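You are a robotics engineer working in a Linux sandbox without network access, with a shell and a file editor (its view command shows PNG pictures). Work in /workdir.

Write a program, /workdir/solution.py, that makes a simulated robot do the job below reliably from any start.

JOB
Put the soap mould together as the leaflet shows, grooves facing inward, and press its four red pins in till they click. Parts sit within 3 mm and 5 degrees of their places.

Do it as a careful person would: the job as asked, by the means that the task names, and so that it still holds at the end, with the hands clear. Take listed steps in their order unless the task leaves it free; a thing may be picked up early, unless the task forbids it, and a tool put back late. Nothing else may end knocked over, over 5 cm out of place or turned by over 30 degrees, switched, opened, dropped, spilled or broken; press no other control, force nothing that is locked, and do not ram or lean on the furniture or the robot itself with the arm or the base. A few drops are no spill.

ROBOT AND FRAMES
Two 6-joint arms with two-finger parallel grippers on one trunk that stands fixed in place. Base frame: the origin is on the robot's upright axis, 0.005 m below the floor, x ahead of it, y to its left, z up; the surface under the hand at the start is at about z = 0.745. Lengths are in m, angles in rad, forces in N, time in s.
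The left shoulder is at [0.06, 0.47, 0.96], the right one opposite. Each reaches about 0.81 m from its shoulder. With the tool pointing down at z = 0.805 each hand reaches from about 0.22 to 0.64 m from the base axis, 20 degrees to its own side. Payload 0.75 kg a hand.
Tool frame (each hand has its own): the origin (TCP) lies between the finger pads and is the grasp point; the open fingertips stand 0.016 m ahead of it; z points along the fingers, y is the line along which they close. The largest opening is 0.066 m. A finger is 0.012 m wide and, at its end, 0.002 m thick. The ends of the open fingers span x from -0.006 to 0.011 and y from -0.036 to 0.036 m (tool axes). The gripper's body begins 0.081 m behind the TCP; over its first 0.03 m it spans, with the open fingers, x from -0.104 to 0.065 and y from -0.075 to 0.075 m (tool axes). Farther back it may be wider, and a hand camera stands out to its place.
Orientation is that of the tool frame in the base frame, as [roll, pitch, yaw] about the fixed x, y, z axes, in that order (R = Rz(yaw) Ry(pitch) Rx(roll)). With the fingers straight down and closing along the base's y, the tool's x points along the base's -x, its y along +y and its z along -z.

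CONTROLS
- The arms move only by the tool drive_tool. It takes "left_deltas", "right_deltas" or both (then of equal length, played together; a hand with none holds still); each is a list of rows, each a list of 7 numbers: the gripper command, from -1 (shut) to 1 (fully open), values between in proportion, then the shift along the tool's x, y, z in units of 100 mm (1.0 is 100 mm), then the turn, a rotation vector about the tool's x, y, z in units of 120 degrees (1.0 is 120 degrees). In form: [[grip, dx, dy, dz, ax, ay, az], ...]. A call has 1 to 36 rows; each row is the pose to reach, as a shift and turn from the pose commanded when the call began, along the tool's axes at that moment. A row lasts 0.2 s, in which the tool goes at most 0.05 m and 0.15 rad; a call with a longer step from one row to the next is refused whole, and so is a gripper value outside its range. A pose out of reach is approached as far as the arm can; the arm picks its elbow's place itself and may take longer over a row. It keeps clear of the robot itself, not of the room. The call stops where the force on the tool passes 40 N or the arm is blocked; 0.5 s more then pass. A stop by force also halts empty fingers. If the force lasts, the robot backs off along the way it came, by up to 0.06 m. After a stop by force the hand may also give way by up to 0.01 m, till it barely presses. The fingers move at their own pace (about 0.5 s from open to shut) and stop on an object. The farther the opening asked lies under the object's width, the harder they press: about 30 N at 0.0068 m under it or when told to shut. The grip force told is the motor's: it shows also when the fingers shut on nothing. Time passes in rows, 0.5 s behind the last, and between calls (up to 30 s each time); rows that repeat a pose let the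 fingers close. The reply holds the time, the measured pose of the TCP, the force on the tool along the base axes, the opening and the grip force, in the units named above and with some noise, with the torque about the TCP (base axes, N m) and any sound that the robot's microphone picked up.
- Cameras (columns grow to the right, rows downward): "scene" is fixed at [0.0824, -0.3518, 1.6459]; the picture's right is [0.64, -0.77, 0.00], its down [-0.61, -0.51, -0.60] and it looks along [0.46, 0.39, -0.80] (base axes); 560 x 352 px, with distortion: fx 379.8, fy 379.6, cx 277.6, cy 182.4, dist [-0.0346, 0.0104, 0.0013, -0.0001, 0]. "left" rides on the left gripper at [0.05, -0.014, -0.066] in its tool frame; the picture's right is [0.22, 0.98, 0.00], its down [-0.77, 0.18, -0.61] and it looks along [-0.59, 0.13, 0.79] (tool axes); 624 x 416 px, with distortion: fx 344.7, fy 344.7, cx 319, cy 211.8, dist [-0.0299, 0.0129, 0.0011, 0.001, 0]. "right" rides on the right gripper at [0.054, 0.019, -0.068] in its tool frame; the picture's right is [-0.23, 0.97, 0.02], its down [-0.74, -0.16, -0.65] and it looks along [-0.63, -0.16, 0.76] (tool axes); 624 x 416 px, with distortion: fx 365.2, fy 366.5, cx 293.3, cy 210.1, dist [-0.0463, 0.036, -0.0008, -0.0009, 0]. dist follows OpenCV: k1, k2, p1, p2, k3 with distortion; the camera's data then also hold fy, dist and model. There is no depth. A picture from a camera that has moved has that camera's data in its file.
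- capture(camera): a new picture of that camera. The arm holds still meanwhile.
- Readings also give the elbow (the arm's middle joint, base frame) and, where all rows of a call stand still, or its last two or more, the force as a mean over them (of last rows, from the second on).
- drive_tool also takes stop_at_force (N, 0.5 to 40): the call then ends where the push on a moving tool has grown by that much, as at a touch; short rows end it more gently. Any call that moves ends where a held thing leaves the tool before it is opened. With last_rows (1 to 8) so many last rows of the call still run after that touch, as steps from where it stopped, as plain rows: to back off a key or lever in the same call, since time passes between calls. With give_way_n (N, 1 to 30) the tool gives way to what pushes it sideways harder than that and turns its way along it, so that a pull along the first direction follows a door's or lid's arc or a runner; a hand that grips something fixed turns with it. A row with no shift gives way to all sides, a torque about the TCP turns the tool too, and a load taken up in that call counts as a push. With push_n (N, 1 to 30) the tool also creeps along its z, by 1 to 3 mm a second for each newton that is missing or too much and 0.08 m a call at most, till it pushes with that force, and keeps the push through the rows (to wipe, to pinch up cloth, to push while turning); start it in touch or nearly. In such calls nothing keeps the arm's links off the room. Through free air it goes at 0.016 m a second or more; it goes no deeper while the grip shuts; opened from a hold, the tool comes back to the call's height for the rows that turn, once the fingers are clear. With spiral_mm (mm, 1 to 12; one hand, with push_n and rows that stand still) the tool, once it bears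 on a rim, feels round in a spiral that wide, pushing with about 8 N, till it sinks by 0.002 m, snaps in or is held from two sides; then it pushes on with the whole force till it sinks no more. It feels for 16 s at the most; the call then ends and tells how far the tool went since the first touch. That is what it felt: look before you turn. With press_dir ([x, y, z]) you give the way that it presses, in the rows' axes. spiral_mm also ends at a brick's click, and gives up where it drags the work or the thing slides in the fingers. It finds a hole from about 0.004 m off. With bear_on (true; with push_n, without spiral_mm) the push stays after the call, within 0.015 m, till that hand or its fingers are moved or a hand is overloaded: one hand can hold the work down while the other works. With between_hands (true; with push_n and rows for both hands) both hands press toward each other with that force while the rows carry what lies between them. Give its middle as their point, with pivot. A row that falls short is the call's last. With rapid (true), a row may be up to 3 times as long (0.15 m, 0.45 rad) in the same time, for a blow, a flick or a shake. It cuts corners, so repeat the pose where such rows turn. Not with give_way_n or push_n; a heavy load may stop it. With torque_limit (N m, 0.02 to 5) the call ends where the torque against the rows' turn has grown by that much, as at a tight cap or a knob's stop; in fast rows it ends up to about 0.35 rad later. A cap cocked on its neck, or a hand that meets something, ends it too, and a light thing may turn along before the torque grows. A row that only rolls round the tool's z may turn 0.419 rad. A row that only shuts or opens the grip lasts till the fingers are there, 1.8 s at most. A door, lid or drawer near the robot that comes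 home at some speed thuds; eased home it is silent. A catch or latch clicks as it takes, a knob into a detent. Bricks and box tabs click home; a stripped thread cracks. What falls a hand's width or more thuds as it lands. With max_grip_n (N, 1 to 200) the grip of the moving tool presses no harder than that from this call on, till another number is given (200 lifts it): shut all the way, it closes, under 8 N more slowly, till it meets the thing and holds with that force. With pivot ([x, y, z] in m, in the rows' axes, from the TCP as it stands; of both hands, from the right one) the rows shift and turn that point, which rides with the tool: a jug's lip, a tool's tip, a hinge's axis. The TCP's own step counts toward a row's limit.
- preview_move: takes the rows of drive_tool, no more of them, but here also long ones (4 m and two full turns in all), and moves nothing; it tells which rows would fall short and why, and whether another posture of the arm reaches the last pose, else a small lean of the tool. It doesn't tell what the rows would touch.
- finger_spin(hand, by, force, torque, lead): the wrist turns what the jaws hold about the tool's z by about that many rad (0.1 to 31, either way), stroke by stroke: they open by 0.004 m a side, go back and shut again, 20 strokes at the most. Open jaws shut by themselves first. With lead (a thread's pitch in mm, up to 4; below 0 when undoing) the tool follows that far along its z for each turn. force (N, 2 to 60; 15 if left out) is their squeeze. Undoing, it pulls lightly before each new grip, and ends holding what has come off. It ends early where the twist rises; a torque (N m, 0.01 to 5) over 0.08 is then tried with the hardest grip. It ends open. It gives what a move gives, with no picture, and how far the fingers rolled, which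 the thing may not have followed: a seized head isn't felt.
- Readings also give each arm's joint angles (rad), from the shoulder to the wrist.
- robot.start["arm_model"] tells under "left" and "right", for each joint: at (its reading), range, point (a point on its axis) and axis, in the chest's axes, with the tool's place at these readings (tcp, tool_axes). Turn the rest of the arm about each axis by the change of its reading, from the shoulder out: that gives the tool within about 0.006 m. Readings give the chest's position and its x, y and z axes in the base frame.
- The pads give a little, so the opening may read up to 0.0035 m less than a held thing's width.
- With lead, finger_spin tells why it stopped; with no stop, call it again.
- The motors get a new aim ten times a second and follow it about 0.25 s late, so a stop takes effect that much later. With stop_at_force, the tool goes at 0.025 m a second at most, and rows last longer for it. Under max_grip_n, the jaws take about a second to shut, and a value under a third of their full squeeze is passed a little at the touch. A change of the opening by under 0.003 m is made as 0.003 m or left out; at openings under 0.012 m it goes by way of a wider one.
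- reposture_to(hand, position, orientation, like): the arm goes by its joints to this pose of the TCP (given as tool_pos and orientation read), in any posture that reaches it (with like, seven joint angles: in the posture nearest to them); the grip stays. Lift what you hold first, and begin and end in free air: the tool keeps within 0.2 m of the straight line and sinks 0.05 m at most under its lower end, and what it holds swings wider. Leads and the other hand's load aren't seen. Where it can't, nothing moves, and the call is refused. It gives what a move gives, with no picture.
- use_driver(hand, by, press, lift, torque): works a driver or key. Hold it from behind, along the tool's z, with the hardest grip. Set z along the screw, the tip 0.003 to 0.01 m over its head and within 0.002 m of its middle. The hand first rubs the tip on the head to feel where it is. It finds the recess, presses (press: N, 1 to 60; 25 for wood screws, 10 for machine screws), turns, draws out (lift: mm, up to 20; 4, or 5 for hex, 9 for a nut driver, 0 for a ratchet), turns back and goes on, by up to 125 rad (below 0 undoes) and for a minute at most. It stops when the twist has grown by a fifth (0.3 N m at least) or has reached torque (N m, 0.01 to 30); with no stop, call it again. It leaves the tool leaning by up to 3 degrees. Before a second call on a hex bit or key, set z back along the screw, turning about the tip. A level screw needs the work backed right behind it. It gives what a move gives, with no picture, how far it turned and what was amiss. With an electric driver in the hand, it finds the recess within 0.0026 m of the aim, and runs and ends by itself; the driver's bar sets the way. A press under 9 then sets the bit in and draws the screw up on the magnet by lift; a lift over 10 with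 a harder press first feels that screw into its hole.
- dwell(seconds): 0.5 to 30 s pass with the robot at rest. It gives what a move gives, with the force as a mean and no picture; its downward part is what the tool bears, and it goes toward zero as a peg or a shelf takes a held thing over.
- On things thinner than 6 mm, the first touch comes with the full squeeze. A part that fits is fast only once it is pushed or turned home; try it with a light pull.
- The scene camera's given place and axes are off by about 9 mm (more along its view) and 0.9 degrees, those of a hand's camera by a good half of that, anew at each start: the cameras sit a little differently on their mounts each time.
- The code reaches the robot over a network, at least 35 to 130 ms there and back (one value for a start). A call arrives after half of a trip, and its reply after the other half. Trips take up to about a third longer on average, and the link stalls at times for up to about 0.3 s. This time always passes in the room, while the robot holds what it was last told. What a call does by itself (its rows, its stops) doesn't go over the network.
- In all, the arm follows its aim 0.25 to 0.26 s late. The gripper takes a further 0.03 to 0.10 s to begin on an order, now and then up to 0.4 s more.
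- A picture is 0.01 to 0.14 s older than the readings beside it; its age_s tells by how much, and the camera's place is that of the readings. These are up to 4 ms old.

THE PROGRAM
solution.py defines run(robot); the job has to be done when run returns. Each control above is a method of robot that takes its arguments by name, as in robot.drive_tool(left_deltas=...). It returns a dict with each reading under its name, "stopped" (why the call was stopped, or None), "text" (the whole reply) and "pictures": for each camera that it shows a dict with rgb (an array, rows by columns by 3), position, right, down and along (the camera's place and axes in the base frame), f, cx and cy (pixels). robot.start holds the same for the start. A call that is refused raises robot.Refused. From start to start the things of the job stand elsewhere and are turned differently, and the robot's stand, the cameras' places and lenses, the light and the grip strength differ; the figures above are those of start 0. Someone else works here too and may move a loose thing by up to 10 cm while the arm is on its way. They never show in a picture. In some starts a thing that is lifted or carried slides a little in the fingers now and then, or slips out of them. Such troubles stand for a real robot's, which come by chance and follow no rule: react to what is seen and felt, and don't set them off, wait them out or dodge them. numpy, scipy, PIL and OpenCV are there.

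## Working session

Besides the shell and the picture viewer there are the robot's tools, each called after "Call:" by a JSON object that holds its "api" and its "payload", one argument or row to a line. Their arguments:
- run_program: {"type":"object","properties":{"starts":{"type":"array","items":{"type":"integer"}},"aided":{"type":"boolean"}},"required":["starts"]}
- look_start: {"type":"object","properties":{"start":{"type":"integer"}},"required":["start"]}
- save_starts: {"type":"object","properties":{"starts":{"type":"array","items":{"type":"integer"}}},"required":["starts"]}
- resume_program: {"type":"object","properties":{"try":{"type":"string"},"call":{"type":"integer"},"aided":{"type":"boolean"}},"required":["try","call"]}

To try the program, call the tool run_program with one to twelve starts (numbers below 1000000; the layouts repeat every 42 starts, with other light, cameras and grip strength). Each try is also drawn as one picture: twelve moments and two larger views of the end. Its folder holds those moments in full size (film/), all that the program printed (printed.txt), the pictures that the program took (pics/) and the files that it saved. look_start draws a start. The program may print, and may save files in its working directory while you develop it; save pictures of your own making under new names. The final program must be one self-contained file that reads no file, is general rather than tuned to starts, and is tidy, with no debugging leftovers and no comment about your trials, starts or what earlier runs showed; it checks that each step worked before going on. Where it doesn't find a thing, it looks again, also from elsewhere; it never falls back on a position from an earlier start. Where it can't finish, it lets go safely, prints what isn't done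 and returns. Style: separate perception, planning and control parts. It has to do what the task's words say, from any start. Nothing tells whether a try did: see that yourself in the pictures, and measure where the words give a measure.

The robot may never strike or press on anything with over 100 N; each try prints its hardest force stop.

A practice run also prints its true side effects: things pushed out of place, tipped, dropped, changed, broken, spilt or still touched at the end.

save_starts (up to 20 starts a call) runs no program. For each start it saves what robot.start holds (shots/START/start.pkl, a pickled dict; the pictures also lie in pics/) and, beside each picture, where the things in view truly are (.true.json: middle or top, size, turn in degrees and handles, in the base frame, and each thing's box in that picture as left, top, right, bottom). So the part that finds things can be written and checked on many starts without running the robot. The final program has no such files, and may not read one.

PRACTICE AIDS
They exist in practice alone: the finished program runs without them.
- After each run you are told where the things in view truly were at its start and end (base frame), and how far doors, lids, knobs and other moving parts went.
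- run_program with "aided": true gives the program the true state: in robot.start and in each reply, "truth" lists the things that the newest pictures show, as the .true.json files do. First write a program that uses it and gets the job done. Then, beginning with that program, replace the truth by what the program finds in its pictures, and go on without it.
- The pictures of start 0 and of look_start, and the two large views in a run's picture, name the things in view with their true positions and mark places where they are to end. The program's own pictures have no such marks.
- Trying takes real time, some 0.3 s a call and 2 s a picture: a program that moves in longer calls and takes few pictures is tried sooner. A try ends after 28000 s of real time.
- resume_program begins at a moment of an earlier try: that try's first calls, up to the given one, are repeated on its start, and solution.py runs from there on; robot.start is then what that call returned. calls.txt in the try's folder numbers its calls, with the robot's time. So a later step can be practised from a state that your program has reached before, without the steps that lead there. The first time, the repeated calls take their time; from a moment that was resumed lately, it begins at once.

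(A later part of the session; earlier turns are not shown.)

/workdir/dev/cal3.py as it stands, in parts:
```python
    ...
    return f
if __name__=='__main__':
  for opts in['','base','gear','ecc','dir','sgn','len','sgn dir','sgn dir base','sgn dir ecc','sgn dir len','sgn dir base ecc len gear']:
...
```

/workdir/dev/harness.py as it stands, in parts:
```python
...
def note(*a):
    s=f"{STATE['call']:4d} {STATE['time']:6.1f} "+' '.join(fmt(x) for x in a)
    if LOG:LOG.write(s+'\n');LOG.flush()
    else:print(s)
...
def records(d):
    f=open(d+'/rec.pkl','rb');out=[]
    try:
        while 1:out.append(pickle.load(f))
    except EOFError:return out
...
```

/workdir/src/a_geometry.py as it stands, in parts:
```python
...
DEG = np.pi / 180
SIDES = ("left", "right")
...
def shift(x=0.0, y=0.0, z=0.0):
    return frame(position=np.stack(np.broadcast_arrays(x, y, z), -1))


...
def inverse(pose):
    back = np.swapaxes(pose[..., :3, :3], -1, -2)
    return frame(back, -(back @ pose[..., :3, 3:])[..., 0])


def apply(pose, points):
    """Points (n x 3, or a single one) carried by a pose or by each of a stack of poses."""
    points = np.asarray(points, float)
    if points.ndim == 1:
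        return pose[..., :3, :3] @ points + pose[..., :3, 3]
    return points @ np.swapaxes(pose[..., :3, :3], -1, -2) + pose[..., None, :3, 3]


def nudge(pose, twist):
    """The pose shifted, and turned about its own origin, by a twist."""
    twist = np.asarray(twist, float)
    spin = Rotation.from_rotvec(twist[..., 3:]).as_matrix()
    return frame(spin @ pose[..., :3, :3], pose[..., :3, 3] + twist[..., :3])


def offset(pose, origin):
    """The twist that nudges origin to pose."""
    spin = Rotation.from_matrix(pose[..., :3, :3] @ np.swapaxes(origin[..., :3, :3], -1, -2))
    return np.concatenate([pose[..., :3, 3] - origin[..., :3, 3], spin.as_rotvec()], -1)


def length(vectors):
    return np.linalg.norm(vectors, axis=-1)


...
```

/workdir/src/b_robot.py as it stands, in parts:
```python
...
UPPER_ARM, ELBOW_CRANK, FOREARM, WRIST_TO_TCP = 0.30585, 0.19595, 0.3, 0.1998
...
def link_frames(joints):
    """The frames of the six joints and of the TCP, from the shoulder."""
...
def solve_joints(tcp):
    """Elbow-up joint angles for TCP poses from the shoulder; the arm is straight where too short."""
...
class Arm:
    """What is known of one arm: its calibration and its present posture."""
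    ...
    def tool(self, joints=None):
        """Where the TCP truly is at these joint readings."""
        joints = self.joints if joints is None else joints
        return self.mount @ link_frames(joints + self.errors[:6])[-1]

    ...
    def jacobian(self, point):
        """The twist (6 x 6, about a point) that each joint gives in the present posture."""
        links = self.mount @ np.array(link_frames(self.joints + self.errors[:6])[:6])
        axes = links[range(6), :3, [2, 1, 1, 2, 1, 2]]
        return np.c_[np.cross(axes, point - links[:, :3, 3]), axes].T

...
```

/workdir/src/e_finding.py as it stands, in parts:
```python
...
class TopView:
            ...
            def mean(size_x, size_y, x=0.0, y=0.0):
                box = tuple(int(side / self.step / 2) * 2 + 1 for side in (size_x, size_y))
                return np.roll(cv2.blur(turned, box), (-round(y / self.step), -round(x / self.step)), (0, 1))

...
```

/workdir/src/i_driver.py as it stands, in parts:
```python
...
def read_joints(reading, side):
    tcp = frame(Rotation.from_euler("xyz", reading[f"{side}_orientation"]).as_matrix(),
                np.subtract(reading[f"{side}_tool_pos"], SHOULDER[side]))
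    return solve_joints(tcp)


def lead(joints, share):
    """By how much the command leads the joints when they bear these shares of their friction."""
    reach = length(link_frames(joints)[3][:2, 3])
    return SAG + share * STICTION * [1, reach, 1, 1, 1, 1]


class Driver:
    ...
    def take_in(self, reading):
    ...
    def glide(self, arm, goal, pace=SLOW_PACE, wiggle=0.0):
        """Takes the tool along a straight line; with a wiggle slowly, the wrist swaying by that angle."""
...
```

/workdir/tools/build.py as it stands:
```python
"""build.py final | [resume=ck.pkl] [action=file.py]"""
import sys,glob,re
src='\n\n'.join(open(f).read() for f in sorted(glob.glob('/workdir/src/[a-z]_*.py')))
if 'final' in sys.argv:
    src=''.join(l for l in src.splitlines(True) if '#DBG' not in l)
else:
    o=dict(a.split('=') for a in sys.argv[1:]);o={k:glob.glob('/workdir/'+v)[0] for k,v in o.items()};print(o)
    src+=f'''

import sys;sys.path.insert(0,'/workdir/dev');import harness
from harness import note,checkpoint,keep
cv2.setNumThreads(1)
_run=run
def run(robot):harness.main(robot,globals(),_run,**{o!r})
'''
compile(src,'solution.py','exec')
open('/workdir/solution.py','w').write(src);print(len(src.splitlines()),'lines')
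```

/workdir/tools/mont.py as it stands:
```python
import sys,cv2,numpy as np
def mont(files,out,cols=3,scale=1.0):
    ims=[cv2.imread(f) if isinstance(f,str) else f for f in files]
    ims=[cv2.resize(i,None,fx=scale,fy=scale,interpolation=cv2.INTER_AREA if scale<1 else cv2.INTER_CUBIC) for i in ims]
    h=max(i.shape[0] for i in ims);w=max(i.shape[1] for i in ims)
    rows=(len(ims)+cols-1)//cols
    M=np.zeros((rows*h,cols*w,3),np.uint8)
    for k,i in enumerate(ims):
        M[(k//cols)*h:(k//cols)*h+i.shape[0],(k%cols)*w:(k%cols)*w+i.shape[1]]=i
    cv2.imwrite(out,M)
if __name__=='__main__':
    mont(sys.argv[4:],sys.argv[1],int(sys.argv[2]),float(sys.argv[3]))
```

```bash
cd /workdir && awk '$1>=88 && $1<=235' runs/014_start2/notes.txt | grep -vE "trim| load|follow|slide" | cut -c1-170
```

```text
  88  145.5 CHECKPOINT step0
  88  145.5 ROUTE 0.1 long wall>0 L x13 z21 t16u
  89  149.8  watcher 0.892 0.889 [-123.8 175.2 103.6]
  92  153.3   mould 0.775 [0.1 -0.0 2.2]
  92  153.3  AT [3.2 0.8 72.1 3.2 -0.4 73.5 3.0 0.4 72.8] push -0.533
  95  155.7   mould 0.734 [0.0 -0.0 0.3]
  95  155.7  AT [1.0 0.3 7.9 1.0 1.9 11.8 0.4 0.5 9.9] push -0.280
  95  155.7 CHECKPOINT over
  99  158.0   mould 0.745 [0.0 -0.0 0.6]
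  99  158.0  AT [0.7 -1.4 0.3 0.7 -1.0 0.1 0.7 -1.4 0.2] push 8.640
  99  158.0   settle [-0.7 1.4 0.1 -0.7 1.0 0.3]
 101  158.0   mould 0.742 [0.0 -0.0 0.4]
 101  158.0  AT [0.6 -1.3 0.4 0.6 -1.0 0.1 0.7 -1.4 0.2] push 8.640
 101  158.0   settle [-0.6 1.3 0.0 -0.6 1.0 0.3]
 101  158.0   settle [-0.6 1.3 0.0 -0.6 1.0 0.3]
 103  158.0   mould 0.745 [0.0 -0.0 0.2]
 103  158.0  AT [0.6 -1.3 0.4 0.6 -1.0 0.1 0.7 -1.4 0.2] push 8.640
 103  158.0   settle [-0.6 1.3 0.0 -0.6 1.0 0.3]
 103  158.0   settle [-0.6 1.3 0.0 -0.6 1.0 0.3]
 105  158.0   mould 0.744 [0.0 -0.0 0.1]
 105  158.0  AT [0.6 -1.3 0.4 0.6 -1.1 0.1 0.7 -1.5 0.2] push 8.640
 105  158.0   settle [-0.6 1.3 0.0 -0.6 1.1 0.3]
 110  165.0   mould 0.696 [0.1 0.0 -0.2] [0.8 -1.8 0.8 -1.2]
 110  165.0 PLACED long wall 0 0.643 [0.8 -1.8 0.2 0.8 -1.2 0.2 0.8 -1.4 0.2]
 110  165.0 CHECKPOINT step1
 110  165.0 ROUTE 0.0 long wall>1 L x0 z22 t-0d
 115  172.7   settle [0.8 0.1 0.8 0.5 -0.5 0.8]
 116  174.2   settle [0.7 1.4 0.5 0.4 1.4 0.4]
 117  175.2   settle [-1.8 -0.7 -0.5 -1.4 -0.1 -0.5]
 118  176.8  grip 15.100 15.646 23.300
 119  178.8 CHECKPOINT step1
 119  178.8 ROUTE 0.0 long wall>1 L x-2 z21 t0u
 121  186.1  watcher 0.937 0.972 [8.5 -216.8 103.6]
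 124  190.2   mould 0.764 [-0.2 0.2 -2.0] [0.8 -1.9 0.8 -1.3]
 124  190.2  AT [-3.2 1.4 74.2 -3.2 1.6 71.8 -2.8 2.3 73.0] push -0.454
 127  192.5   mould 0.688 [-0.1 0.3 -1.2] [0.7 -1.7 0.7 -1.0]
 127  192.5  AT [-1.2 1.5 13.9 -1.2 0.9 10.4 -0.7 0.8 12.1] push -0.859
 127  192.5 CHECKPOINT over
 131  194.9   mould 0.689 [0.1 0.1 0.1] [0.5 -1.5 0.5 -0.8]
 131  194.9  AT [-0.5 -2.8 0.5 -0.5 -1.9 0.6 -0.5 -2.3 0.6] push 3.087
 131  194.9   settle [0.5 2.8 -0.1 0.5 1.9 -0.2]
 133  194.9   mould 0.687 [0.0 0.1 0.1] [0.5 -1.4 0.5 -0.7]
 133  194.9  AT [-0.5 -2.9 0.5 -0.5 -2.0 0.7 -0.5 -2.3 0.6] push 3.087
 133  194.9   settle [0.5 2.9 -0.1 0.5 2.0 -0.3]
 133  194.9   settle [0.5 2.9 -0.1 0.5 2.0 -0.3]
 135  194.9   mould 0.693 [0.0 0.0 0.1] [0.4 -1.3 0.4 -0.6]
 135  194.9  AT [-0.4 -2.9 0.5 -0.4 -2.1 0.7 -0.5 -2.3 0.6] push 3.087
 135  194.9   settle [0.4 2.9 -0.1 0.4 2.1 -0.3]
 135  194.9   settle [0.4 2.9 -0.1 0.4 2.1 -0.3]
 137  194.9   mould 0.694 [0.0 0.0 0.1] [0.4 -1.3 0.4 -0.5]
 137  194.9  AT [-0.4 -2.9 0.5 -0.4 -2.1 0.7 -0.5 -2.3 0.6] push 3.087
 137  194.9   settle [0.4 2.9 -0.1 0.4 2.1 -0.3]
 142  202.0   mould 0.721 [-0.0 0.1 -0.1] [0.6 -1.4 0.6 -1.0] [-0.3 -3.3 -0.3 -2.0]
 142  202.0 PLACED long wall 1 0.669 [-0.3 -3.3 0.6 -0.3 -2.0 0.4 -0.3 -2.4 0.5]
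 142  202.0 CHECKPOINT step2
 142  202.0 ROUTE 0.1 short wall>1 L x14 z22 t-0d
 147  209.0   settle [1.2 -0.2 0.8 1.3 -0.3 0.8]
 148  210.4   settle [0.8 0.4 -0.1 0.5 0.1 -0.1]
 149  212.0  grip 15.000 15.646 23.100
 150  214.0 CHECKPOINT step2
 150  214.0 ROUTE 0.0 short wall>1 L x15 z21 t-0d
 151  217.6  watcher 0.904 0.917 [181.6 149.4 71.3]
 154  221.3   mould 0.728 [-0.3 -0.3 -1.2] [0.5 -0.8 0.5 -1.1] [-0.4 -3.2 -0.4 -2.0]
 154  221.3  AT [4.6 -2.1 72.8 4.6 -0.2 73.8 4.4 -1.1 73.3] push -0.034
 157  223.1   mould 0.732 [-0.1 -0.1 0.1] [0.5 -0.5 0.5 -1.1] [-0.4 -3.2 -0.4 -2.0]
 157  223.1  AT [1.2 -0.4 50.3 1.2 -0.6 51.9 0.9 -0.1 51.1] push -0.119
 157  223.1 CHECKPOINT over
 158  224.5   settle [-0.6 0.5 3.9 -0.6 1.2 2.7]
 159  225.3   settle [-0.7 0.8 0.3 -0.7 1.0 -0.3]
 160  226.2   settle [-0.0 -0.3 -0.2 -0.0 -0.1 -0.4]
 162  226.2   mould 0.689 [-0.1 -0.1 0.1] [0.5 -0.5 0.5 -1.0] [-0.4 -3.1 -0.4 -2.0]
 162  226.2  AT [-0.0 0.1 46.5 -0.0 -0.2 46.3 -0.0 0.0 46.4] push -5.600
 162  226.2   settle [0.0 -0.1 -0.7 0.0 0.2 -0.6]
 165  232.9   mould 0.656 [-0.1 0.1 -0.3] [1.1 -0.6 1.1 -0.8] [-0.5 -3.6 -0.5 -1.9]
 165  232.9  AT [1.8 -1.1 30.7 1.8 -1.1 33.5 1.2 -1.0 32.1] push -0.215
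 168  239.7   mould 0.675 [-0.2 0.0 0.2] [1.4 -0.5 1.4 -1.0] [-0.6 -4.5 -0.6 -1.9]
 168  239.7  AT [2.5 -0.7 21.3 2.5 -2.2 22.0 2.4 -1.1 21.6] push 0.819
 171  246.4   mould 0.680 [0.1 -0.1 0.0] [1.5 -0.5 1.5 -1.3] [-0.3 -0.1 -0.3 -1.7]
 171  246.4  AT [0.8 0.3 21.9 0.5 -0.2 9.8 3.1 -0.0 15.8] push 2.037
 171  246.4 CAUGHT short wall 1 21.897
 171  246.4 CHECKPOINT caught
 174  248.0   mould 0.623 [-0.2 0.0 -1.4] [1.7 -0.5 1.7 -1.4] [-0.7 -1.1 -0.7 -1.7]
 174  248.0  AT [1.9 -1.9 24.3 1.9 -0.6 24.5 1.9 -1.2 24.4] push -1.243
 175  249.4   settle [-1.0 1.5 3.2 -1.0 0.1 1.6]
 176  250.2   settle [-0.7 1.0 1.4 -0.7 1.7 -0.6]
 177  251.1   settle [0.0 0.4 -0.5 0.0 0.8 -1.6]
 178  251.9   settle [0.0 0.4 -0.5 0.0 0.8 -1.6]
 179  252.8   settle [0.4 -0.8 -0.3 0.4 -0.5 -1.8]
 180  253.6   settle [0.2 -0.5 3.2 0.2 -0.1 1.4]
 181  254.4   settle [-0.4 0.1 0.8 -0.4 0.0 -1.4]
 183  254.4   mould 0.688 [0.3 -0.1 0.5] [1.6 -0.4 1.6 -1.6] [-0.5 -0.4 -0.5 -1.7]
 183  254.4  AT [1.0 -0.3 24.3 1.0 -0.3 26.4 0.6 -0.4 25.3] push -6.609
 183  254.4   settle [-1.0 0.3 0.6 -1.0 0.3 -1.5]
 183  254.4   settle [-1.0 0.3 0.6 -1.0 0.3 -1.5]
 184  255.6   settle [-0.2 -0.8 0.3 -0.2 -0.9 -0.9]
 185  256.4   settle [0.6 -0.4 -0.0 0.6 -0.0 -0.7]
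 187  256.4   mould 0.680 [0.1 -0.1 0.1] [1.5 -0.4 1.5 -1.8] [-0.4 -0.2 -0.4 -1.7]
 187  256.4  AT [-0.7 0.2 25.1 -0.7 -0.2 25.4 -0.8 -0.2 25.2] push -5.843
 187  256.4   settle [0.7 -0.2 -0.2 0.7 0.2 -0.5]
 190  263.1   mould 0.667 [-0.4 -0.1 -0.8] [1.5 -0.4 1.5 -1.8] [-0.9 -1.4 -0.9 -1.8]
 190  263.1  AT [1.1 0.3 22.3 0.5 -1.5 6.6 4.0 -0.2 14.3] push 4.997
 190  263.1 CAUGHT short wall 1 22.265
 190  263.1 CHECKPOINT caught
 193  264.7   mould 0.521 [-0.3 -0.1 1.1] [1.7 -0.4 1.7 -1.9] [-1.5 -2.2 -1.5 -1.5]
 193  264.7  AT [2.1 -2.4 22.1 2.1 -2.2 20.6 2.4 -1.6 21.4] push 0.116
 194  266.1   settle [-0.6 1.3 1.1 -0.6 1.6 0.1]
 195  266.9   settle [-0.6 1.2 1.0 -0.6 1.2 0.0]
 196  267.7   settle [-0.2 0.6 0.9 -0.2 -0.4 -0.1]
 198  267.7   mould 0.648 [-0.0 0.0 0.3] [1.9 -0.5 1.9 -1.7] [-1.5 -2.9 -1.5 -1.6]
 198  267.7  AT [0.6 -0.2 24.5 0.6 0.5 26.0 0.3 -0.3 25.2] push -3.896
 198  267.7   settle [-0.6 0.2 0.8 -0.6 -0.5 -0.7]
 201  274.5   mould 0.682 [0.4 0.0 0.0] [1.5 -0.4 1.5 -2.1] [-1.2 -2.4 -1.3 -1.5]
 201  274.5  AT [2.2 0.4 22.0 1.8 -0.6 8.8 4.7 0.3 15.3] push 1.376
 201  274.5 CAUGHT short wall 1 22.042
 201  274.5 CHECKPOINT caught
 204  276.2   mould 0.662 [0.3 -0.1 0.5] [1.8 -0.4 1.8 -2.1] [-1.1 -1.7 -1.1 -1.6]
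 204  276.2  AT [0.9 -1.0 25.9 0.9 -0.4 26.2 0.8 -0.5 26.1] push -0.976
 205  277.4   settle [0.5 0.6 2.3 0.5 0.2 2.0]
 206  278.2   settle [0.3 0.2 -0.6 0.3 -0.1 -1.4]
 208  278.2   mould 0.681 [0.1 0.1 0.0] [1.8 -0.4 1.8 -2.0] [-1.0 -1.6 -1.0 -1.6]
 208  278.2  AT [0.0 0.2 26.2 0.0 0.3 26.7 -0.1 0.0 26.5] push -6.859
 208  278.2   settle [-0.0 -0.2 -1.2 -0.0 -0.3 -1.7]
 211  285.0   mould 0.662 [0.1 0.0 -1.7] [1.6 -0.4 1.6 -2.2] [-1.5 -1.3 -1.5 -1.5]
 211  285.0  AT [1.4 0.4 22.1 0.9 -1.6 8.2 4.0 -0.2 15.1] push 3.400
 214  291.8   mould 0.652 [-0.2 -0.0 -1.9] [1.4 -0.4 1.4 -2.4] [-1.4 -1.9 -1.4 -1.8]
 214  291.8  AT [0.7 0.6 22.4 -0.3 -0.3 2.3 4.3 0.4 12.2] push 2.872
 214  291.8 CAUGHT short wall 1 22.445
 214  291.8 CHECKPOINT caught
 217  293.3   mould 0.649 [0.3 0.0 1.5] [1.3 -0.4 1.3 -2.5] [-1.5 -1.6 -1.5 -1.3]
 217  293.3  AT [2.1 -0.1 24.9 2.1 -1.0 21.7 2.8 -0.3 23.3] push -0.654
 218  294.8   settle [-2.6 0.2 4.4 -2.6 0.1 2.5]
 219  295.6   settle [0.8 0.7 -2.2 0.8 0.7 -2.4]
 220  296.4   settle [-1.2 -0.2 4.3 -1.2 0.3 2.0]
 221  297.3   settle [1.0 -0.2 -0.6 1.0 -0.5 -0.8]
 222  298.1   settle [0.3 0.2 -0.6 0.3 0.2 -1.5]
 224  298.1   mould 0.673 [0.3 0.0 1.1] [1.4 -0.4 1.4 -2.3] [-1.5 -1.0 -1.5 -1.0]
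 224  298.1  AT [-0.2 -0.0 26.5 -0.2 -0.5 26.5 -0.2 -0.3 26.5] push -4.863
 224  298.1   settle [0.2 0.0 -1.1 0.2 0.5 -1.0]
 227  305.0   mould 0.566 [-0.1 0.1 -0.5] [1.5 -0.5 1.5 -1.8] [-1.5 -1.0 -1.5 -1.3]
 227  305.0  AT [1.3 -1.4 12.9 1.3 -2.8 10.5 1.8 -1.5 11.7] push -0.932
 230  311.7   mould 0.685 [0.1 0.1 -0.9] [1.5 -0.5 1.5 -1.5] [-1.8 -0.4 -1.8 -1.1]
 230  311.7  AT [0.3 -1.3 0.3 0.3 -0.5 0.4 0.3 -0.7 0.4] push -0.781
 230  311.7 INSERTED short wall 1 attempt 4
 235  316.3   mould 0.741 [-0.1 -0.0 -0.1] [1.5 -0.6 1.5 -1.1] [-2.4 -0.2 -2.4 -0.7] [-0.3 -2.7 -0.3 -2.3]
 235  316.3 PLACED short wall 1 0.717 [-0.3 -2.7 0.3 -0.3 -2.3 0.3 -0.3 -2.6 0.3]
 235  316.3 CHECKPOINT step3
 235  316.3 ROUTE 9.8 short wall>0 L x56 z22 t-15d > R x-42 z29 t-27u
```

```bash
cd /workdir && export OPENBLAS_NUM_THREADS=1; cat dev/jt.py; python dev/jt.py runs/014_start2 left 150 232 | cut -c1-200
```

```text
from load import *
np.set_printoptions(precision=1)
d=sys.argv[1];side=sys.argv[2];a,b=int(sys.argv[3]),int(sys.argv[4])
R=records(d);q=None
arm=Arm(side,np.eye(4),None)
for c,n,kw,r in R:
    if n=='capture':continue
    q1=read_joints(r,side)
    if a<=c<=b and f'{side}_deltas' in kw:
        rows=np.array(kw[f'{side}_deltas']);T=link_frames(q)[-1]
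        dq=solve_joints(T@nudge(np.eye(4),rows[-1,1:]*np.repeat([.1,120*DEG],3)))-q
        arm.joints=q1;wrist=apply(arm.tool(),[0,0,-WRIST_TO_TCP])
        tq=-arm.jacobian(wrist).T@np.r_[r[f'{side}_ft_force'],r[f'{side}_wrist_torque']]
        print(c,len(rows),'cmd',dq*1e3,'got',(q1-q)*1e3,'tq',(tq*[10,1,1,10,10,10]))
    q=q1
print(q)
150 7 cmd [   0.2 -216.4  -58.4    5.1  244.2   -5.7] got [   1.3 -196.9  -43.7   -1.6  240.5    5.1] tq [ 3.9 -1.5 -1.2 -0.1  0.6 -0.5]
151 14 cmd [ 219.4  393.  -668.7   10.3  301.8 1712.6] got [ 217.2  376.9 -668.4    7.1  307.7 1700.8] tq [ 1.6  0.3 -1.3  0.4 -0.4  0.5]
155 3 cmd [  3.6  45.9  22.1   5.9 -49.3   9. ] got [  5.1  44.4   6.5   0.7 -47.   15.1] tq [-0.5  0.7  0.4  0.9 -1.3  1. ]
158 2 cmd [  0.8  10.3  13.7  -0.1 -27.5   0.1] got [  0.1  14.2   8.2   3.  -22.2   1.3] tq [ 3.3  0.8  0.7  1.2 -1.3  0.7]
159 1 cmd [ -2.  -34.4  -4.5  -1.8   3.5  -7.3] got [ 0.1 -8.9  3.1 -0.4  0.7 -1.9] tq [-3.5 -2.4 -0.5  0.1  0.7 -0.3]
160 1 cmd [-0.   5.6  0.3 -0.4 -6.3  2.1] got [-0.2  0.6 -2.4 -0.5 -1.8 -0.1] tq [ 1.8 -1.8 -0.4  0.6 -1.1  0.5]
163 29 cmd [  2.4  43.4  15.9  -5.9 -22.4   0. ] got [  2.2  22.3  13.6  -8.  -25.1   2. ] tq [ 2.9  0.6  0.4 -0.2 -0.8 -0.1]
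166 29 cmd [-11.3  16.6  12.2  10.7 -30.8  -9. ] got [ -6.2  15.7  12.9  13.1 -28.4  -9.2] tq [ 0.3  1.1  0.3  0.2 -1.7 -0.8]
169 29 cmd [ 11.5  17.6   5.1  -4.6 -26.   -0. ] got [  5.1  14.2   1.   -8.4 -24.9   3.6] tq [ 6.7  1.7  1.2 -0.7  0.4 -1. ]
172 3 cmd [ 24.7   1.6 -67.3 -54.2  97.5  51.8] got [ 22.5   4.9 -44.6 -51.   82.3  42.4] tq [ 6.6  0.2 -1.   0.1  1.   0.2]
175 2 cmd [ 1.4 11.3 -3.6 -0.  -0.4  8.2] got [  2.7  10.  -10.9  -3.9   7.3   4.4] tq [ 1.5  0.3 -1.3  0.3  1.1  0.7]
176 1 cmd [  1.2 -32.3   3.2  -2.    0.2   5.7] got [ 1.7 -2.9 -2.3 -0.1  7.4 11.3] tq [-1.7 -2.7 -1.3  0.9 -0.2  0.8]
177 1 cmd [-1.5  9.2  2.3 -6.1 -4.6 -5.6] got [ 0.3 -4.   1.4 -0.6 -3.8 -0.7] tq [-4.9 -0.6 -1.  -0.9  0.6 -0.9]
178 1 cmd [ 0.  -0.   3.  -1.6 -2.2  3.1] got [0. 0. 0. 0. 0. 0.] tq [-0.2 -0.6 -0.6 -1.  -1.3 -1. ]
179 1 cmd [ 0.  -0.   1.  -1.2 -1.2  1.5] got [ 1.9  0.9 -1.6 -6.8 -2.9  4.8] tq [-2.5 -0.8  0.  -0.1 -1.4  1. ]
180 1 cmd [-0.3 24.5  0.2 -0.7  0.8  0.3] got [-0.4  6.6  0.9  1.1 -4.7 -0.3] tq [ 0.   0.7  0.3  0.6 -0.8  0. ]
181 1 cmd [ -0.4 -34.7  -0.1  -0.6   5.   -4.7] got [ 0.3 -5.5  0.1 -1.5  6.7 -1.4] tq [ 3.  -2.3 -0.4 -0.2  0.8 -0.9]
184 1 cmd [-0.   5.1  0.   4.9 -5.6  2.8] got [-0.7  0.8 -1.1  0.8 -4.7 -1.2] tq [ 0.1 -1.9  0.1  0.8 -1.3  0.7]
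185 1 cmd [-0.4  1.9  0.   2.7  4.1 -1.6] got [ 0.7 -0.9  1.3  3.4 -1.6  1.2] tq [ 1.4 -2.   0.2  0.3 -1.3 -0.4]
188 29 cmd [-10.   46.3  10.    4.3 -19.9  -7.1] got [ -8.7  20.8   7.7   6.5 -13.8  -6.3] tq [-4.4  3.1  1.4 -0.1  0.9 -0. ]
191 3 cmd [ 35.3  14.6 -74.7 -64.5 112.5  52.2] got [ 28.1  20.5 -61.1 -61.6 105.7  44.3] tq [ 2.   0.8 -1.1 -0.6  1.2 -0. ]
194 2 cmd [  6.4 -29.2  -7.3 -15.7   7.1  16. ] got [ 10.7  -3.3  -5.8 -19.2   7.5  22. ] tq [-2.4 -2.2 -1.   0.3 -0.7  0.6]
195 1 cmd [-0.7 -0.5  5.2 -6.1 -6.1  0.2] got [ 0.1 -0.1 -0.2 -0.9 -0.5 -0.6] tq [ 1.8 -2.4 -1.  -0.6 -0.9 -0.2]
196 1 cmd [ 0.   6.2  2.3 -1.6 -3.6  0.2] got [ 1.5 -0.7  0.8 -5.8 -5.1  0.6] tq [-2.4 -1.1 -0.5 -0.6 -1.6  0.5]
199 29 cmd [-12.4  41.6   0.6  13.9 -14.1  -8. ] got [-10.4  22.   -1.2  13.7 -10.3  -5.1] tq [-0.7  1.4 -0.7 -0.7  2.1 -0.3]
202 3 cmd [ 35.1  11.8 -64.4 -47.3  97.9  38.6] got [ 27.2  11.6 -55.1 -46.1  85.6  30.2] tq [ 1.3  0.3 -1.5  0.   0.7  0.9]
205 1 cmd [ 0.2  9.6  2.4 -0.  -9.7  2.3] got [ 1.6  8.9 -4.3  0.3 -4.   3.3] tq [ 0.3  0.7 -0.3 -0.4 -0.6  0.3]
206 1 cmd [ -1.4 -34.1  -0.3  -3.7   5.8   2.9] got [ 1.9 -7.   1.3 -5.7  3.2  4.3] tq [-2.5 -2.6 -0.5 -0.2  0.6  0.8]
209 29 cmd [ -9.7  51.5  11.5   5.9 -18.4   0.3] got [-7.3 24.9 -1.4  9.1 -7.8  3.6] tq [-1.4  2.5 -0.  -0.6  2.6 -0.8]
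212 29 cmd [ 30.1  49.  -70.7 -47.7  75.5  34.3] got [ 22.7  43.9 -54.9 -50.7  66.5  36.3] tq [ 5.6  2.3 -0.3 -1.9  1.8  0.4]
215 3 cmd [ 28.   35.5 -95.  -56.7 144.6  27.8] got [ 29.6  40.3 -92.5 -55.1 138.8  28.2] tq [ 2.1  0.5 -1.1 -0.4  1.   0.9]
218 2 cmd [  7.8  19.  -18.9 -13.   19.5   6.7] got [  4.8  18.8 -24.6 -11.6  26.8  -1.7] tq [ 1.7  1.3 -0.8 -1.2  1.9  0. ]
219 1 cmd [  2.2 -42.9   0.5   2.7   1.3   3.7] got [  5.9 -11.9  -0.6   0.6   2.1   6.6] tq [-0.6 -2.7 -1.2  0.6  0.8  0.8]
220 1 cmd [-1.1 44.5  3.6 -8.2 -4.1  3.3] got [-0.3 11.3  1.3 -7.6 -5.   6.8] tq [ 1.1  1.3  0.1 -0.9 -0.4  1.5]
221 1 cmd [ -0.3 -42.1  -0.4   7.3   0.1  -7.7] got [ 0.9 -8.7 -0.3  3.3 -1.5 -4. ] tq [-0.5 -2.9 -0.7  0.5  0.7 -0.7]
222 1 cmd [-0.   6.7  0.9 -1.9  3.9  2.3] got [-0.3 -0.1 -0.3  0.5  4.5 -0.5] tq [-3.  -1.7 -0.6 -0.2  0.6  0.4]
225 29 cmd [ -7.5  46.8  11.   -0.2 -17.9   0.2] got [ -1.3  27.2   6.3   0.7 -17.1  -1.3] tq [-3.6  0.3  0.5 -0.5 -1.4  0.2]
228 29 cmd [ 15.7  30.3 -15.4 -18.1  -9.3  12.6] got [  9.3  29.1  -9.9 -18.8 -10.5  15. ] tq [ 2.9  0.4  0.2 -0.5 -1.  -0.2]
231 3 cmd [ 0.  0. -0.  0.  0.  0.] got [ 0.1 -0.9  1.3  2.4 -1.2 -0.9] tq [-3.8  0.9 -0.8  0.4  1.4 -0.7]
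232 6 cmd [   0.3 -125.9  -40.7    4.7  127.7  -40.1] got [   0.1 -102.   -35.9    1.   124.   -41.2] tq [ 7.1 -1.7 -0.9  0.5  1.1 -0.7]
[-0.6  0.7  1.3 -0.9  0.9  1.5]
```

```bash
cd /workdir && export OPENBLAS_NUM_THREADS=1; cat > dev/fr.py <<'E'
"""fr.py runs... : table of small moves"""
from load import *
def table(d):
    R=records(d);out=[]
    for side in SIDES:
        arm=Arm(side,np.eye(4),None);q=None;prev=None
        for c,n,kw,r in R:
            if n=='capture':continue
            q1=read_joints(r,side);arm.joints=q1;wrist=apply(arm.tool(),[0,0,-WRIST_TO_TCP])
            tq=-arm.jacobian(wrist).T@np.r_[r[f'{side}_ft_force'],r[f'{side}_wrist_torque']]
            if f'{side}_deltas' in kw and q is not None:
                rows=np.array(kw[f'{side}_deltas']);T=link_frames(q)[-1]
                dq=solve_joints(T@nudge(np.eye(4),rows[-1,1:]*np.repeat([.1,120*DEG],3)))-q
                e=dict(d=d,side=side,c=c,n=len(rows),cmd=dq,got=q1-q,t0=t0,t1=tq,q=q1,reach=length(link_frames(q1)[3][:2,3]),op=r[f'{side}_opening'],grip=rows[-1,0],prev=prev,J=arm.jacobian(apply(arm.tool(),[0,0,.03])),stopped=r['stopped'])
                out.append(e);prev=e
            q=q1;t0=tq
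    return out
if __name__=='__main__':
  for d in sys.argv[1:]:
    T=table(d)
    for side in SIDES:
      S=[e for e in T if e['side']==side and e['prev'] and np.abs(e['cmd']).max()<.08 and max(e['t1'][1],e['t0'][1])<1.8]
      s=d+' '+side
      for j in range(6):
        rev=np.array([[(e['cmd'][j]-e['got'][j])*np.sign(e['got'][j])*1e3,e['reach']] for e in S if e['got'][j]*e['prev']['got'][j]<0 and min(abs(e['got'][j]),abs(e['prev']['got'][j]))>.0025 and e['cmd'][j]*e['got'][j]>0])
        if len(rev):s+=f' | {len(rev)} {np.median(rev[:,0]):.1f}±{rev[:,0].std():.1f}'+(f' r{rev[:,1].mean():.2f}' if j==1 else '')
      print(s)
E
python dev/fr.py runs/014_* runs/013_*
```

```text
runs/014_start1 left | 2 14.1±0.9 | 2 30.1±4.0 r0.51 | 4 15.6±4.2 | 11 1.0±7.0 | 5 3.4±3.4 | 9 6.3±6.3
runs/014_start1 right | 1 3.4±0.0 | 4 5.9±7.5 | 4 7.6±3.7 | 3 -7.6±9.0
runs/014_start10 left | 3 7.7±0.6 | 6 28.0±2.7 r0.53 | 6 13.1±7.3 | 15 -0.0±2.9 | 15 1.5±4.4 | 9 -1.7±6.5
runs/014_start10 right
runs/014_start11 left | 2 9.7±0.4 | 3 37.7±3.8 r0.57 | 12 9.6±8.6 | 22 1.2±2.1 | 26 0.4±4.9 | 13 2.3±3.3
runs/014_start11 right
runs/014_start12 left | 2 27.8±3.3 r0.52 | 6 12.5±8.1 | 6 4.5±3.9 | 11 5.1±6.3 | 3 3.8±5.2
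runs/014_start12 right | 7 7.9±1.6 | 21 29.9±3.4 r0.52 | 11 6.7±5.4 | 16 1.8±3.3 | 34 0.3±4.6 | 8 4.8±5.4
runs/014_start2 left | 1 6.4±0.0 | 9 29.4±2.9 r0.50 | 3 14.3±4.5 | 6 2.1±3.9 | 10 0.9±2.9 | 2 -3.0±6.7
runs/014_start2 right | 1 10.8±0.0 | 8 29.0±1.8 r0.49 | 5 9.3±6.0 | 30 0.6±6.0 | 18 0.7±5.1 | 30 -1.6±7.1
runs/014_start7 left | 8 30.6±9.7 r0.53 | 9 4.9±11.1 | 13 1.6±3.3 | 13 1.7±3.4 | 5 10.6±5.8
runs/014_start7 right | 1 7.7±0.0 | 1 22.0±0.0 r0.48 | 2 5.2±0.1
runs/013_start1 left | 1 23.7±0.0 r0.43 | 1 4.1±0.0 | 3 -5.0±2.1 | 4 -0.9±7.3 | 5 0.9±4.3
runs/013_start1 right
runs/013_start3 left | 1 13.2±0.0 | 3 3.4±2.3 | 2 2.1±0.8
runs/013_start3 right
```

```bash
cd /workdir && export OPENBLAS_NUM_THREADS=1; cat > dev/fr2.py <<'E'
from fr import *
T=[e for d in sys.argv[1:] for e in table(d)]
S=[e for e in T if e['prev'] and np.abs(e['cmd']).max()<.09 and max(e['t1'][1],e['t0'][1])<1.7 and abs(e['cmd']).max()>1e-4 and e['n']<20]
print(len(S))
def reg(X,y,names):
    X=np.array(X,float);y=np.array(y);w=np.ones(len(y))
    for _ in range(5):
        b=np.linalg.lstsq(X*w[:,None],y*w,rcond=None)[0];r=y-X@b;s=1.48*np.median(abs(r));w=1/np.sqrt(1+(r/(2.5*s))**2)
    print('   n',len(y),' '.join(f'{n} {v:.2f}' for n,v in zip(names,b)),'mad',round(s,2),'sd',round(r.std(),2))
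for j in range(6):
    U=[e for e in S if abs(e['got'][j])>.003 and e['got'][j]*e['cmd'][j]>0 and abs(e['cmd'][j])>.008]
    y=[(e['cmd'][j]-e['got'][j])*1e3 for e in U]
    L=lambda e:float(e['grip']<-.99 and .012<e['op']<.017)
    sg=lambda e:np.sign(e['cmd'][j]);pv=lambda e:np.sign(e['prev']['got'][j])*(abs(e['prev']['got'][j])>.0025)
    k=(lambda e:e['reach']) if j==1 else (lambda e:1)
    print('joint',j)
    reg([[sg(e)*k(e),e['t0'][j],k(e),L(e)*k(e)] for e in U],y,'sign t0 one load'.split())
    reg([[sg(e)*k(e),e['t0'][j],k(e),L(e)*k(e),pv(e)*k(e)] for e in U],y,'sign t0 one load prev'.split())
    reg([[sg(e)*k(e),k(e),pv(e)*k(e)] for e in U],y,'sign one prev'.split())
    reg([[e['t1'][j]-e['t0'][j]] for e in U],y,'dt'.split())
    reg([[sg(e)*k(e),k(e),L(e)*k(e)] for e in U],[e['t1'][j] for e in U],'T1:sign one load'.split())
    if j==1:reg([[sg(e)*k(e),sg(e),k(e),1,L(e)*k(e)] for e in U],[e['t1'][j] for e in U],'T1:signr sign r one load'.split())
E
python dev/fr2.py runs/014_* runs/013_* runs/012_*
```

```text
1046
joint 0
   n 75 sign 4.26 t0 -1.50 one -0.81 load 0.62 mad 5.51 sd 6.3
   n 75 sign 4.25 t0 0.34 one -0.56 load -0.41 prev -4.17 mad 3.01 sd 5.89
   n 75 sign 4.29 one -0.74 prev -4.05 mad 3.19 sd 5.8
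   n 75 dt 8.97 mad 5.22 sd 5.59
   n 75 T1:sign 0.16 one -0.04 load -0.11 mad 0.33 sd 0.71
joint 1
   n 256 sign 24.03 t0 -8.57 one -2.45 load -7.92 mad 4.59 sd 8.63
   n 256 sign 25.94 t0 -2.66 one -0.09 load -1.82 prev -22.67 mad 4.41 sd 5.14
   n 256 sign 27.57 one -2.15 prev -27.50 mad 3.96 sd 5.72
   n 256 dt 8.87 mad 5.2 sd 7.07
   n 256 T1:sign 1.50 one 0.89 load -0.81 mad 0.4 sd 0.78
   n 256 T1:signr -7.29 sign 4.47 r 8.83 one -4.06 load -0.76 mad 0.37 sd 0.76
joint 2
   n 224 sign 5.14 t0 -4.33 one 1.54 load -1.53 mad 5.34 sd 5.87
   n 224 sign 5.09 t0 -1.44 one 1.63 load -0.40 prev -4.30 mad 4.94 sd 5.26
   n 224 sign 4.81 one 1.57 prev -5.52 mad 5.3 sd 5.35
   n 224 dt 6.09 mad 5.36 sd 5.73
   n 224 T1:sign 0.84 one -0.05 load -0.23 mad 0.27 sd 0.66
joint 3
   n 223 sign 2.42 t0 -13.46 one -0.01 load 0.25 mad 4.91 sd 5.28
   n 223 sign 2.10 t0 0.30 one 0.14 load 0.13 prev -2.27 mad 4.37 sd 4.91
   n 223 sign 2.08 one 0.20 prev -2.27 mad 4.39 sd 4.91
   n 223 dt 23.75 mad 5.39 sd 5.42
   n 223 T1:sign 0.03 one -0.01 load 0.00 mad 0.05 sd 0.05
joint 4
   n 293 sign 1.46 t0 -13.94 one -0.37 load -0.57 mad 4.75 sd 4.97
   n 293 sign 1.31 t0 -0.41 one -0.78 load -0.29 prev -1.81 mad 4.62 sd 4.81
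   n 293 sign 1.33 one -0.89 prev -1.84 mad 4.61 sd 4.82
   n 293 dt 16.46 mad 4.82 sd 5.01
   n 293 T1:sign 0.07 one 0.00 load -0.01 mad 0.04 sd 0.05
joint 5
   n 200 sign 2.92 t0 -31.82 one -0.27 load -0.17 mad 5.75 sd 6.55
   n 200 sign 3.20 t0 -16.48 one 0.00 load -0.35 prev -2.73 mad 5.55 sd 6.17
   n 200 sign 3.09 one -0.02 prev -3.51 mad 5.88 sd 6.25
   n 200 dt 36.09 mad 6.45 sd 6.67
   n 200 T1:sign 0.05 one -0.00 load -0.01 mad 0.04 sd 0.06
```

```bash
cd /workdir && export OPENBLAS_NUM_THREADS=1; ls runs/014_start2/ck_* | head -20; cat > dev/a.py <<'E'
def act(job):
    d,b=job.driver,job.bench;arm=b.arms[0];R=d.robot
    top=shift(z=0.075)@arm.tool()
    def raw(dz,n=1,**kw):
        T=arm.tool();v=T[:3,:3].T@[0,0,-dz]
        rows=[[-1,*(v*(k+1)/n/.1),0,0,0] for k in range(n)]
        if 'press_dir' in kw:kw['press_dir']=list(T[:3,:3].T@[0,0,-1.])
        r=R.drive_tool(left_deltas=rows,**kw);d.take_in(r)
        return offset(arm.tool(),T)*1e3
    for name,dz,n,kw,cnt in [('1mm',.001,1,{},24),('3mm',.003,1,{},16),('3mm x4',.003,4,{},16),('6mm',.006,1,{},9),('3mm saf',.003,1,dict(stop_at_force=20),16),
                         ('3mm rapid',.003,1,dict(rapid=True),16),('3mm give',.003,1,dict(give_way_n=20),14),('push',0,1,dict(push_n=1,press_dir=1),12),('push5',0,1,dict(push_n=5),8)]:
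        d.glide(arm,top);d.glide(arm,shift(z=-.012)@top)
        out=[]
        for k in range(cnt):
            try:out.append(raw(dz,n,**kw))
            except R.Refused as e:break
            if arm.tool()[2,3]<top[2,3]-.062:break
        d.command[arm]=arm.joints+lead(arm.joints,np.array([0,1,0,0,0,0]))
        if out:
            out=np.array(out);note(name,len(out),'mean',out.mean(0),'sd',out.std(0))
            for o in out:note('     ',o)
E
python tools/build.py resume=runs/014_start2/ck_0157_over.pkl action=dev/a.py
```

```text
runs/014_start2/ck_0079_survey.pkl
runs/014_start2/ck_0088_step0.pkl
runs/014_start2/ck_0095_over.pkl
runs/014_start2/ck_0110_step1.pkl
runs/014_start2/ck_0119_step1.pkl
runs/014_start2/ck_0127_over.pkl
runs/014_start2/ck_0142_step2.pkl
runs/014_start2/ck_0150_step2.pkl
runs/014_start2/ck_0157_over.pkl
runs/014_start2/ck_0171_caught.pkl
runs/014_start2/ck_0190_caught.pkl
runs/014_start2/ck_0201_caught.pkl
runs/014_start2/ck_0214_caught.pkl
runs/014_start2/ck_0235_step3.pkl
runs/014_start2/ck_0243_step3.pkl
runs/014_start2/ck_0255_step3.pkl
runs/014_start2/ck_0263_over.pkl
runs/014_start2/ck_0279_caught.pkl
runs/014_start2/ck_0306_caught.pkl
runs/014_start2/ck_0337_caught.pkl
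{'resume': '/workdir/runs/014_start2/ck_0157_over.pkl', 'action': '/workdir/dev/a.py'}
2361 lines
```

Call:
{"api": "resume_program", "payload": {
  "try": "014_start2",
  "call": 157,
  "aided": true
}}

```text
start 2: the program ran to its end; ended at 367 s after 148 calls; force stops 0; side effects: sm end1 is still touched; picture: runs/015_start2/film.png
truly, at the start (base frame, m): long mould wall middle [0.409, 0.272, 0.768], turned 8.0 degrees; short mould wall middle [0.324, 0.483, 0.768], turned -148.0 degrees; long mould wall middle [0.416, 0.333, 0.768], turned -1.0 degrees; short mould wall middle [0.246, 0.247, 0.768], turned -80.0 degrees; long divider middle [0.591, -0.102, 0.775], turned 1.0 degrees; long divider middle [0.591, -0.131, 0.775], turned -179.0 degrees; short divider middle [0.592, -0.161, 0.775], turned -179.0 degrees; short divider middle [0.593, -0.19, 0.775], turned -179.0 degrees; short divider middle [0.593, -0.22, 0.775], turned -180.0 degrees; short divider middle [0.594, -0.249, 0.775], turned -179.0 degrees; locking pin middle [0.376, -0.151, 0.754], turned -87.0 degrees; locking pin middle [0.245, 0.094, 0.754], turned -140.0 degrees; locking pin middle [0.412, -0.169, 0.754], turned 76.0 degrees; locking pin middle [0.383, 0.238, 0.754], turned 74.0 degrees; pin block middle [0.299, 0.044, 0.764], turned -76.0 degrees; mould base middle [0.459, 0.083, 0.758], turned -76.0 degrees
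truly, at the end (base frame, m): long mould wall middle [0.375, 0.063, 0.786], turned -76.0 degrees; short mould wall middle [0.324, 0.483, 0.768], turned -148.0 degrees; long mould wall middle [0.542, 0.104, 0.786], turned 104.0 degrees; short mould wall middle [0.427, 0.196, 0.881], turned -166.0 degrees; long divider middle [0.591, -0.102, 0.775], turned 1.0 degrees; long divider middle [0.591, -0.131, 0.775], turned -179.0 degrees; short divider middle [0.592, -0.161, 0.775], turned -179.0 degrees; short divider middle [0.593, -0.19, 0.775], turned -179.0 degrees; short divider middle [0.593, -0.22, 0.775], turned -180.0 degrees; short divider middle [0.594, -0.249, 0.775], turned -179.0 degrees; locking pin middle [0.376, -0.151, 0.754], turned -87.0 degrees; locking pin middle [0.245, 0.094, 0.754], turned -140.0 degrees; locking pin middle [0.412, -0.169, 0.754], turned 76.0 degrees; locking pin middle [0.383, 0.238, 0.754], turned 74.0 degrees; pin block middle [0.299, 0.044, 0.764], turned -76.0 degrees; mould base middle [0.459, 0.083, 0.758], turned -76.0 degrees
```

```bash
cd /workdir && grep -E "mean|REFUSED|CRASH" runs/015_start2/notes.txt | cut -c1-250; grep TEXT runs/015_start2/notes.txt | cut -c1-300| tail -5; sed -n 2,45p runs/015_start2/notes.txt | cut -c12-80 | paste - - 
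```

```text
 183  246.4 1mm 24 mean [-0.1 0.0 -1.0 -0.0 0.0 -0.1] sd [0.3 0.3 0.4 0.7 0.9 0.4]
 201  262.1 3mm 16 mean [-0.1 0.0 -2.9 -0.1 -0.0 0.0] sd [0.4 0.3 0.4 0.7 0.6 0.7]
 219  288.0 3mm x4 16 mean [-0.1 0.1 -3.0 -0.0 -0.1 -0.2] sd [0.3 0.3 0.5 0.6 1.7 0.8]
 229  297.7 6mm 8 mean [-0.3 0.1 -6.1 0.1 0.1 -0.4] sd [0.3 0.3 0.4 1.2 1.6 0.5]
 247  314.1 3mm saf 16 mean [-0.1 0.1 -3.0 0.1 -0.0 0.1] sd [0.3 0.3 0.4 1.1 0.9 0.7]
 265  330.4 3mm rapid 16 mean [-0.1 0.0 -2.9 0.2 -0.1 -0.3] sd [0.4 0.4 0.4 0.9 0.8 0.6]
 281  344.9 3mm give 14 mean [-0.1 0.0 -3.0 -0.0 -0.1 -0.1] sd [0.3 0.2 0.3 0.1 0.5 0.5]
 295  357.8 push 12 mean [0.0 -0.1 -0.5 -0.0 0.0 -0.2] sd [0.2 0.3 0.4 0.8 0.2 0.6]
 305  366.8 push5 8 mean [-0.1 0.0 -2.1 -0.0 0.0 -0.0] sd [0.4 0.2 0.4 1.3 0.3 0.3]
 1mm 24 mean [-0.1 0.0 -1.0 -0.0 0.0 -0.1] sd [0.3 0.3 0.4 0.7 0.9 0.	       [-0.1 -0.0 -0.6 0.1 -0.0 -2.0]
       [-0.5 -0.1 -1.1 -0.1 0.0 -0.1]	       [-0.3 0.2 -1.3 1.9 0.5 -0.2]
       [-0.0 0.0 -1.6 0.6 2.2 -0.1]	       [0.4 -0.2 -0.7 -0.6 -2.1 -0.0]
       [-0.3 -0.3 -0.6 -0.1 0.0 -0.0]	       [-0.1 0.2 -0.9 -0.0 0.0 -0.1]
       [0.3 -0.2 -1.8 -0.0 0.0 -0.1]	       [-0.3 -0.1 -0.7 -0.4 1.9 -0.0]
       [-0.5 0.3 -1.6 -0.0 0.0 -0.1]	       [-0.0 -0.0 -0.3 -0.0 0.0 -0.0]
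       [0.4 -0.4 -0.6 0.4 -1.9 -0.1]	       [-0.4 0.5 -1.4 -0.0 0.0 -0.1]
       [-0.0 -0.3 -1.1 -1.2 0.8 -0.0]	       [0.2 0.1 -0.7 1.2 -0.7 -0.1]
       [-0.3 0.2 -1.0 -0.0 0.0 -0.1]	       [0.4 -0.6 -1.4 -0.0 0.0 -0.1]
       [-0.3 0.4 -0.7 -0.0 0.0 -0.1]	       [-0.2 0.1 -0.7 -0.0 0.0 -0.1]
       [0.3 -0.1 -1.0 -1.9 -0.4 0.0]	       [-0.1 0.1 -0.8 -0.0 0.0 -0.1]
       [-0.2 -0.0 -1.2 -0.0 0.0 -0.1]	       [-0.5 0.3 -1.4 -0.0 0.0 -0.1]
       [-0.0 -0.0 -0.1 -0.0 0.0 -0.0]	 3mm 16 mean [-0.1 0.0 -2.9 -0.1 -0.0 0.0] sd [0.4 0.3 0.4 0.7 0.6 0.
       [-0.1 -0.1 -2.9 -0.1 0.0 -0.2]	       [0.1 -0.1 -2.4 -0.2 1.0 -0.1]
       [-0.0 -0.1 -2.9 0.4 -1.9 -1.2]	       [-0.0 0.1 -2.9 -0.1 0.0 1.8]
       [-1.1 0.9 -3.1 -0.1 0.1 -0.3]	       [0.3 -0.5 -2.8 -0.1 0.0 -0.2]
       [0.3 -0.0 -3.1 -0.0 0.0 -0.2]	       [-0.4 0.3 -3.6 -0.1 0.1 -0.2]
       [-0.3 0.1 -2.7 -0.1 0.0 -0.2]	       [0.3 -0.0 -2.6 -0.0 0.0 -0.1]
       [0.2 -0.0 -3.7 -0.1 0.1 -0.2]	       [-0.6 0.2 -2.9 -0.2 0.1 1.8]
       [-0.1 -0.0 -2.8 -0.1 0.0 -0.2]	       [0.3 -0.3 -2.8 -0.1 0.0 -0.1]
       [-0.2 0.2 -3.3 -2.0 -0.4 -0.1]	       [-0.0 -0.1 -2.2 1.9 0.5 -0.2]
 3mm x4 16 mean [-0.1 0.1 -3.0 -0.0 -0.1 -0.2] sd [0.3 0.3 0.5 0.6 1.	       [0.1 -0.1 -2.5 -0.0 0.0 -0.2]
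```

```bash
cd /workdir && export OPENBLAS_NUM_THREADS=1; cat > dev/a.py <<'E'
def act(job):
    d,b=job.driver,job.bench;arm=b.arms[0];R=d.robot
    top=shift(z=0.075)@arm.tool()
    def raw(*rows):
        r=R.drive_tool(left_deltas=[[-1,*(np.array(v)*1e-3/np.repeat([.1,120*DEG],3))] for v in rows]);d.take_in(r)
    def show(T,q):note('   ',offset(inverse(T)@arm.tool(),np.eye(4))*1e3,(arm.joints-q)*1e3)
    d.glide(arm,top);d.glide(arm,shift(z=-.012)@top)
    for ax in (2,0,1):
        e=np.eye(6)[ax];T,q=arm.tool(),arm.joints;note('to and fro',ax)
        for k in range(8):
            raw(-20*e);raw(20*e);show(T,q)
    T,q=arm.tool(),arm.joints;note('to and fro in one call')
    for k in range(8):
        raw(-20*np.eye(6)[2],-20*np.eye(6)[2],np.zeros(6));show(T,q)
    for ax,step in ((3,2),(3,-6),(4,2),(4,-6),(5,2),(5,-6),(5,12)):
        T,q=arm.tool(),arm.joints;note('turn',ax,step)
        for k in range(9):
            raw(step*np.eye(6)[ax]);show(T,q)
E
python tools/build.py resume=runs/014_start2/ck_0157_over.pkl action=dev/a.py
```

```text
{'resume': '/workdir/runs/014_start2/ck_0157_over.pkl', 'action': '/workdir/dev/a.py'}
2361 lines
```

Call:
{"api": "resume_program", "payload": {
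  "try": "014_start2",
  "call": 157,
  "aided": true
}}

```text
start 2: the program ran to its end; ended at 328 s after 121 calls; force stops 0; side effects: sm end1 is still touched; picture: runs/016_start2/film.png
truly, at the start (base frame, m): long mould wall middle [0.409, 0.272, 0.768], turned 8.0 degrees; short mould wall middle [0.324, 0.483, 0.768], turned -148.0 degrees; long mould wall middle [0.416, 0.333, 0.768], turned -1.0 degrees; short mould wall middle [0.246, 0.247, 0.768], turned -80.0 degrees; long divider middle [0.591, -0.102, 0.775], turned 1.0 degrees; long divider middle [0.591, -0.131, 0.775], turned -179.0 degrees; short divider middle [0.592, -0.161, 0.775], turned -179.0 degrees; short divider middle [0.593, -0.19, 0.775], turned -179.0 degrees; short divider middle [0.593, -0.22, 0.775], turned -180.0 degrees; short divider middle [0.594, -0.249, 0.775], turned -179.0 degrees; locking pin middle [0.376, -0.151, 0.754], turned -87.0 degrees; locking pin middle [0.245, 0.094, 0.754], turned -140.0 degrees; locking pin middle [0.412, -0.169, 0.754], turned 76.0 degrees; locking pin middle [0.383, 0.238, 0.754], turned 74.0 degrees; pin block middle [0.299, 0.044, 0.764], turned -76.0 degrees; mould base middle [0.459, 0.083, 0.758], turned -76.0 degrees
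truly, at the end (base frame, m): long mould wall middle [0.375, 0.063, 0.786], turned -76.0 degrees; short mould wall middle [0.324, 0.483, 0.768], turned -148.0 degrees; long mould wall middle [0.542, 0.104, 0.786], turned 104.0 degrees; short mould wall middle [0.425, 0.195, 0.89], turned -170.0 degrees; long divider middle [0.591, -0.102, 0.775], turned 1.0 degrees; long divider middle [0.591, -0.131, 0.775], turned -179.0 degrees; short divider middle [0.592, -0.161, 0.775], turned -179.0 degrees; short divider middle [0.593, -0.19, 0.775], turned -179.0 degrees; short divider middle [0.593, -0.22, 0.775], turned -180.0 degrees; short divider middle [0.594, -0.249, 0.775], turned -179.0 degrees; locking pin middle [0.376, -0.151, 0.754], turned -87.0 degrees; locking pin middle [0.245, 0.094, 0.754], turned -140.0 degrees; locking pin middle [0.412, -0.169, 0.754], turned 76.0 degrees; locking pin middle [0.383, 0.238, 0.754], turned 74.0 degrees; pin block middle [0.299, 0.044, 0.764], turned -76.0 degrees; mould base middle [0.459, 0.083, 0.758], turned -76.0 degrees
```

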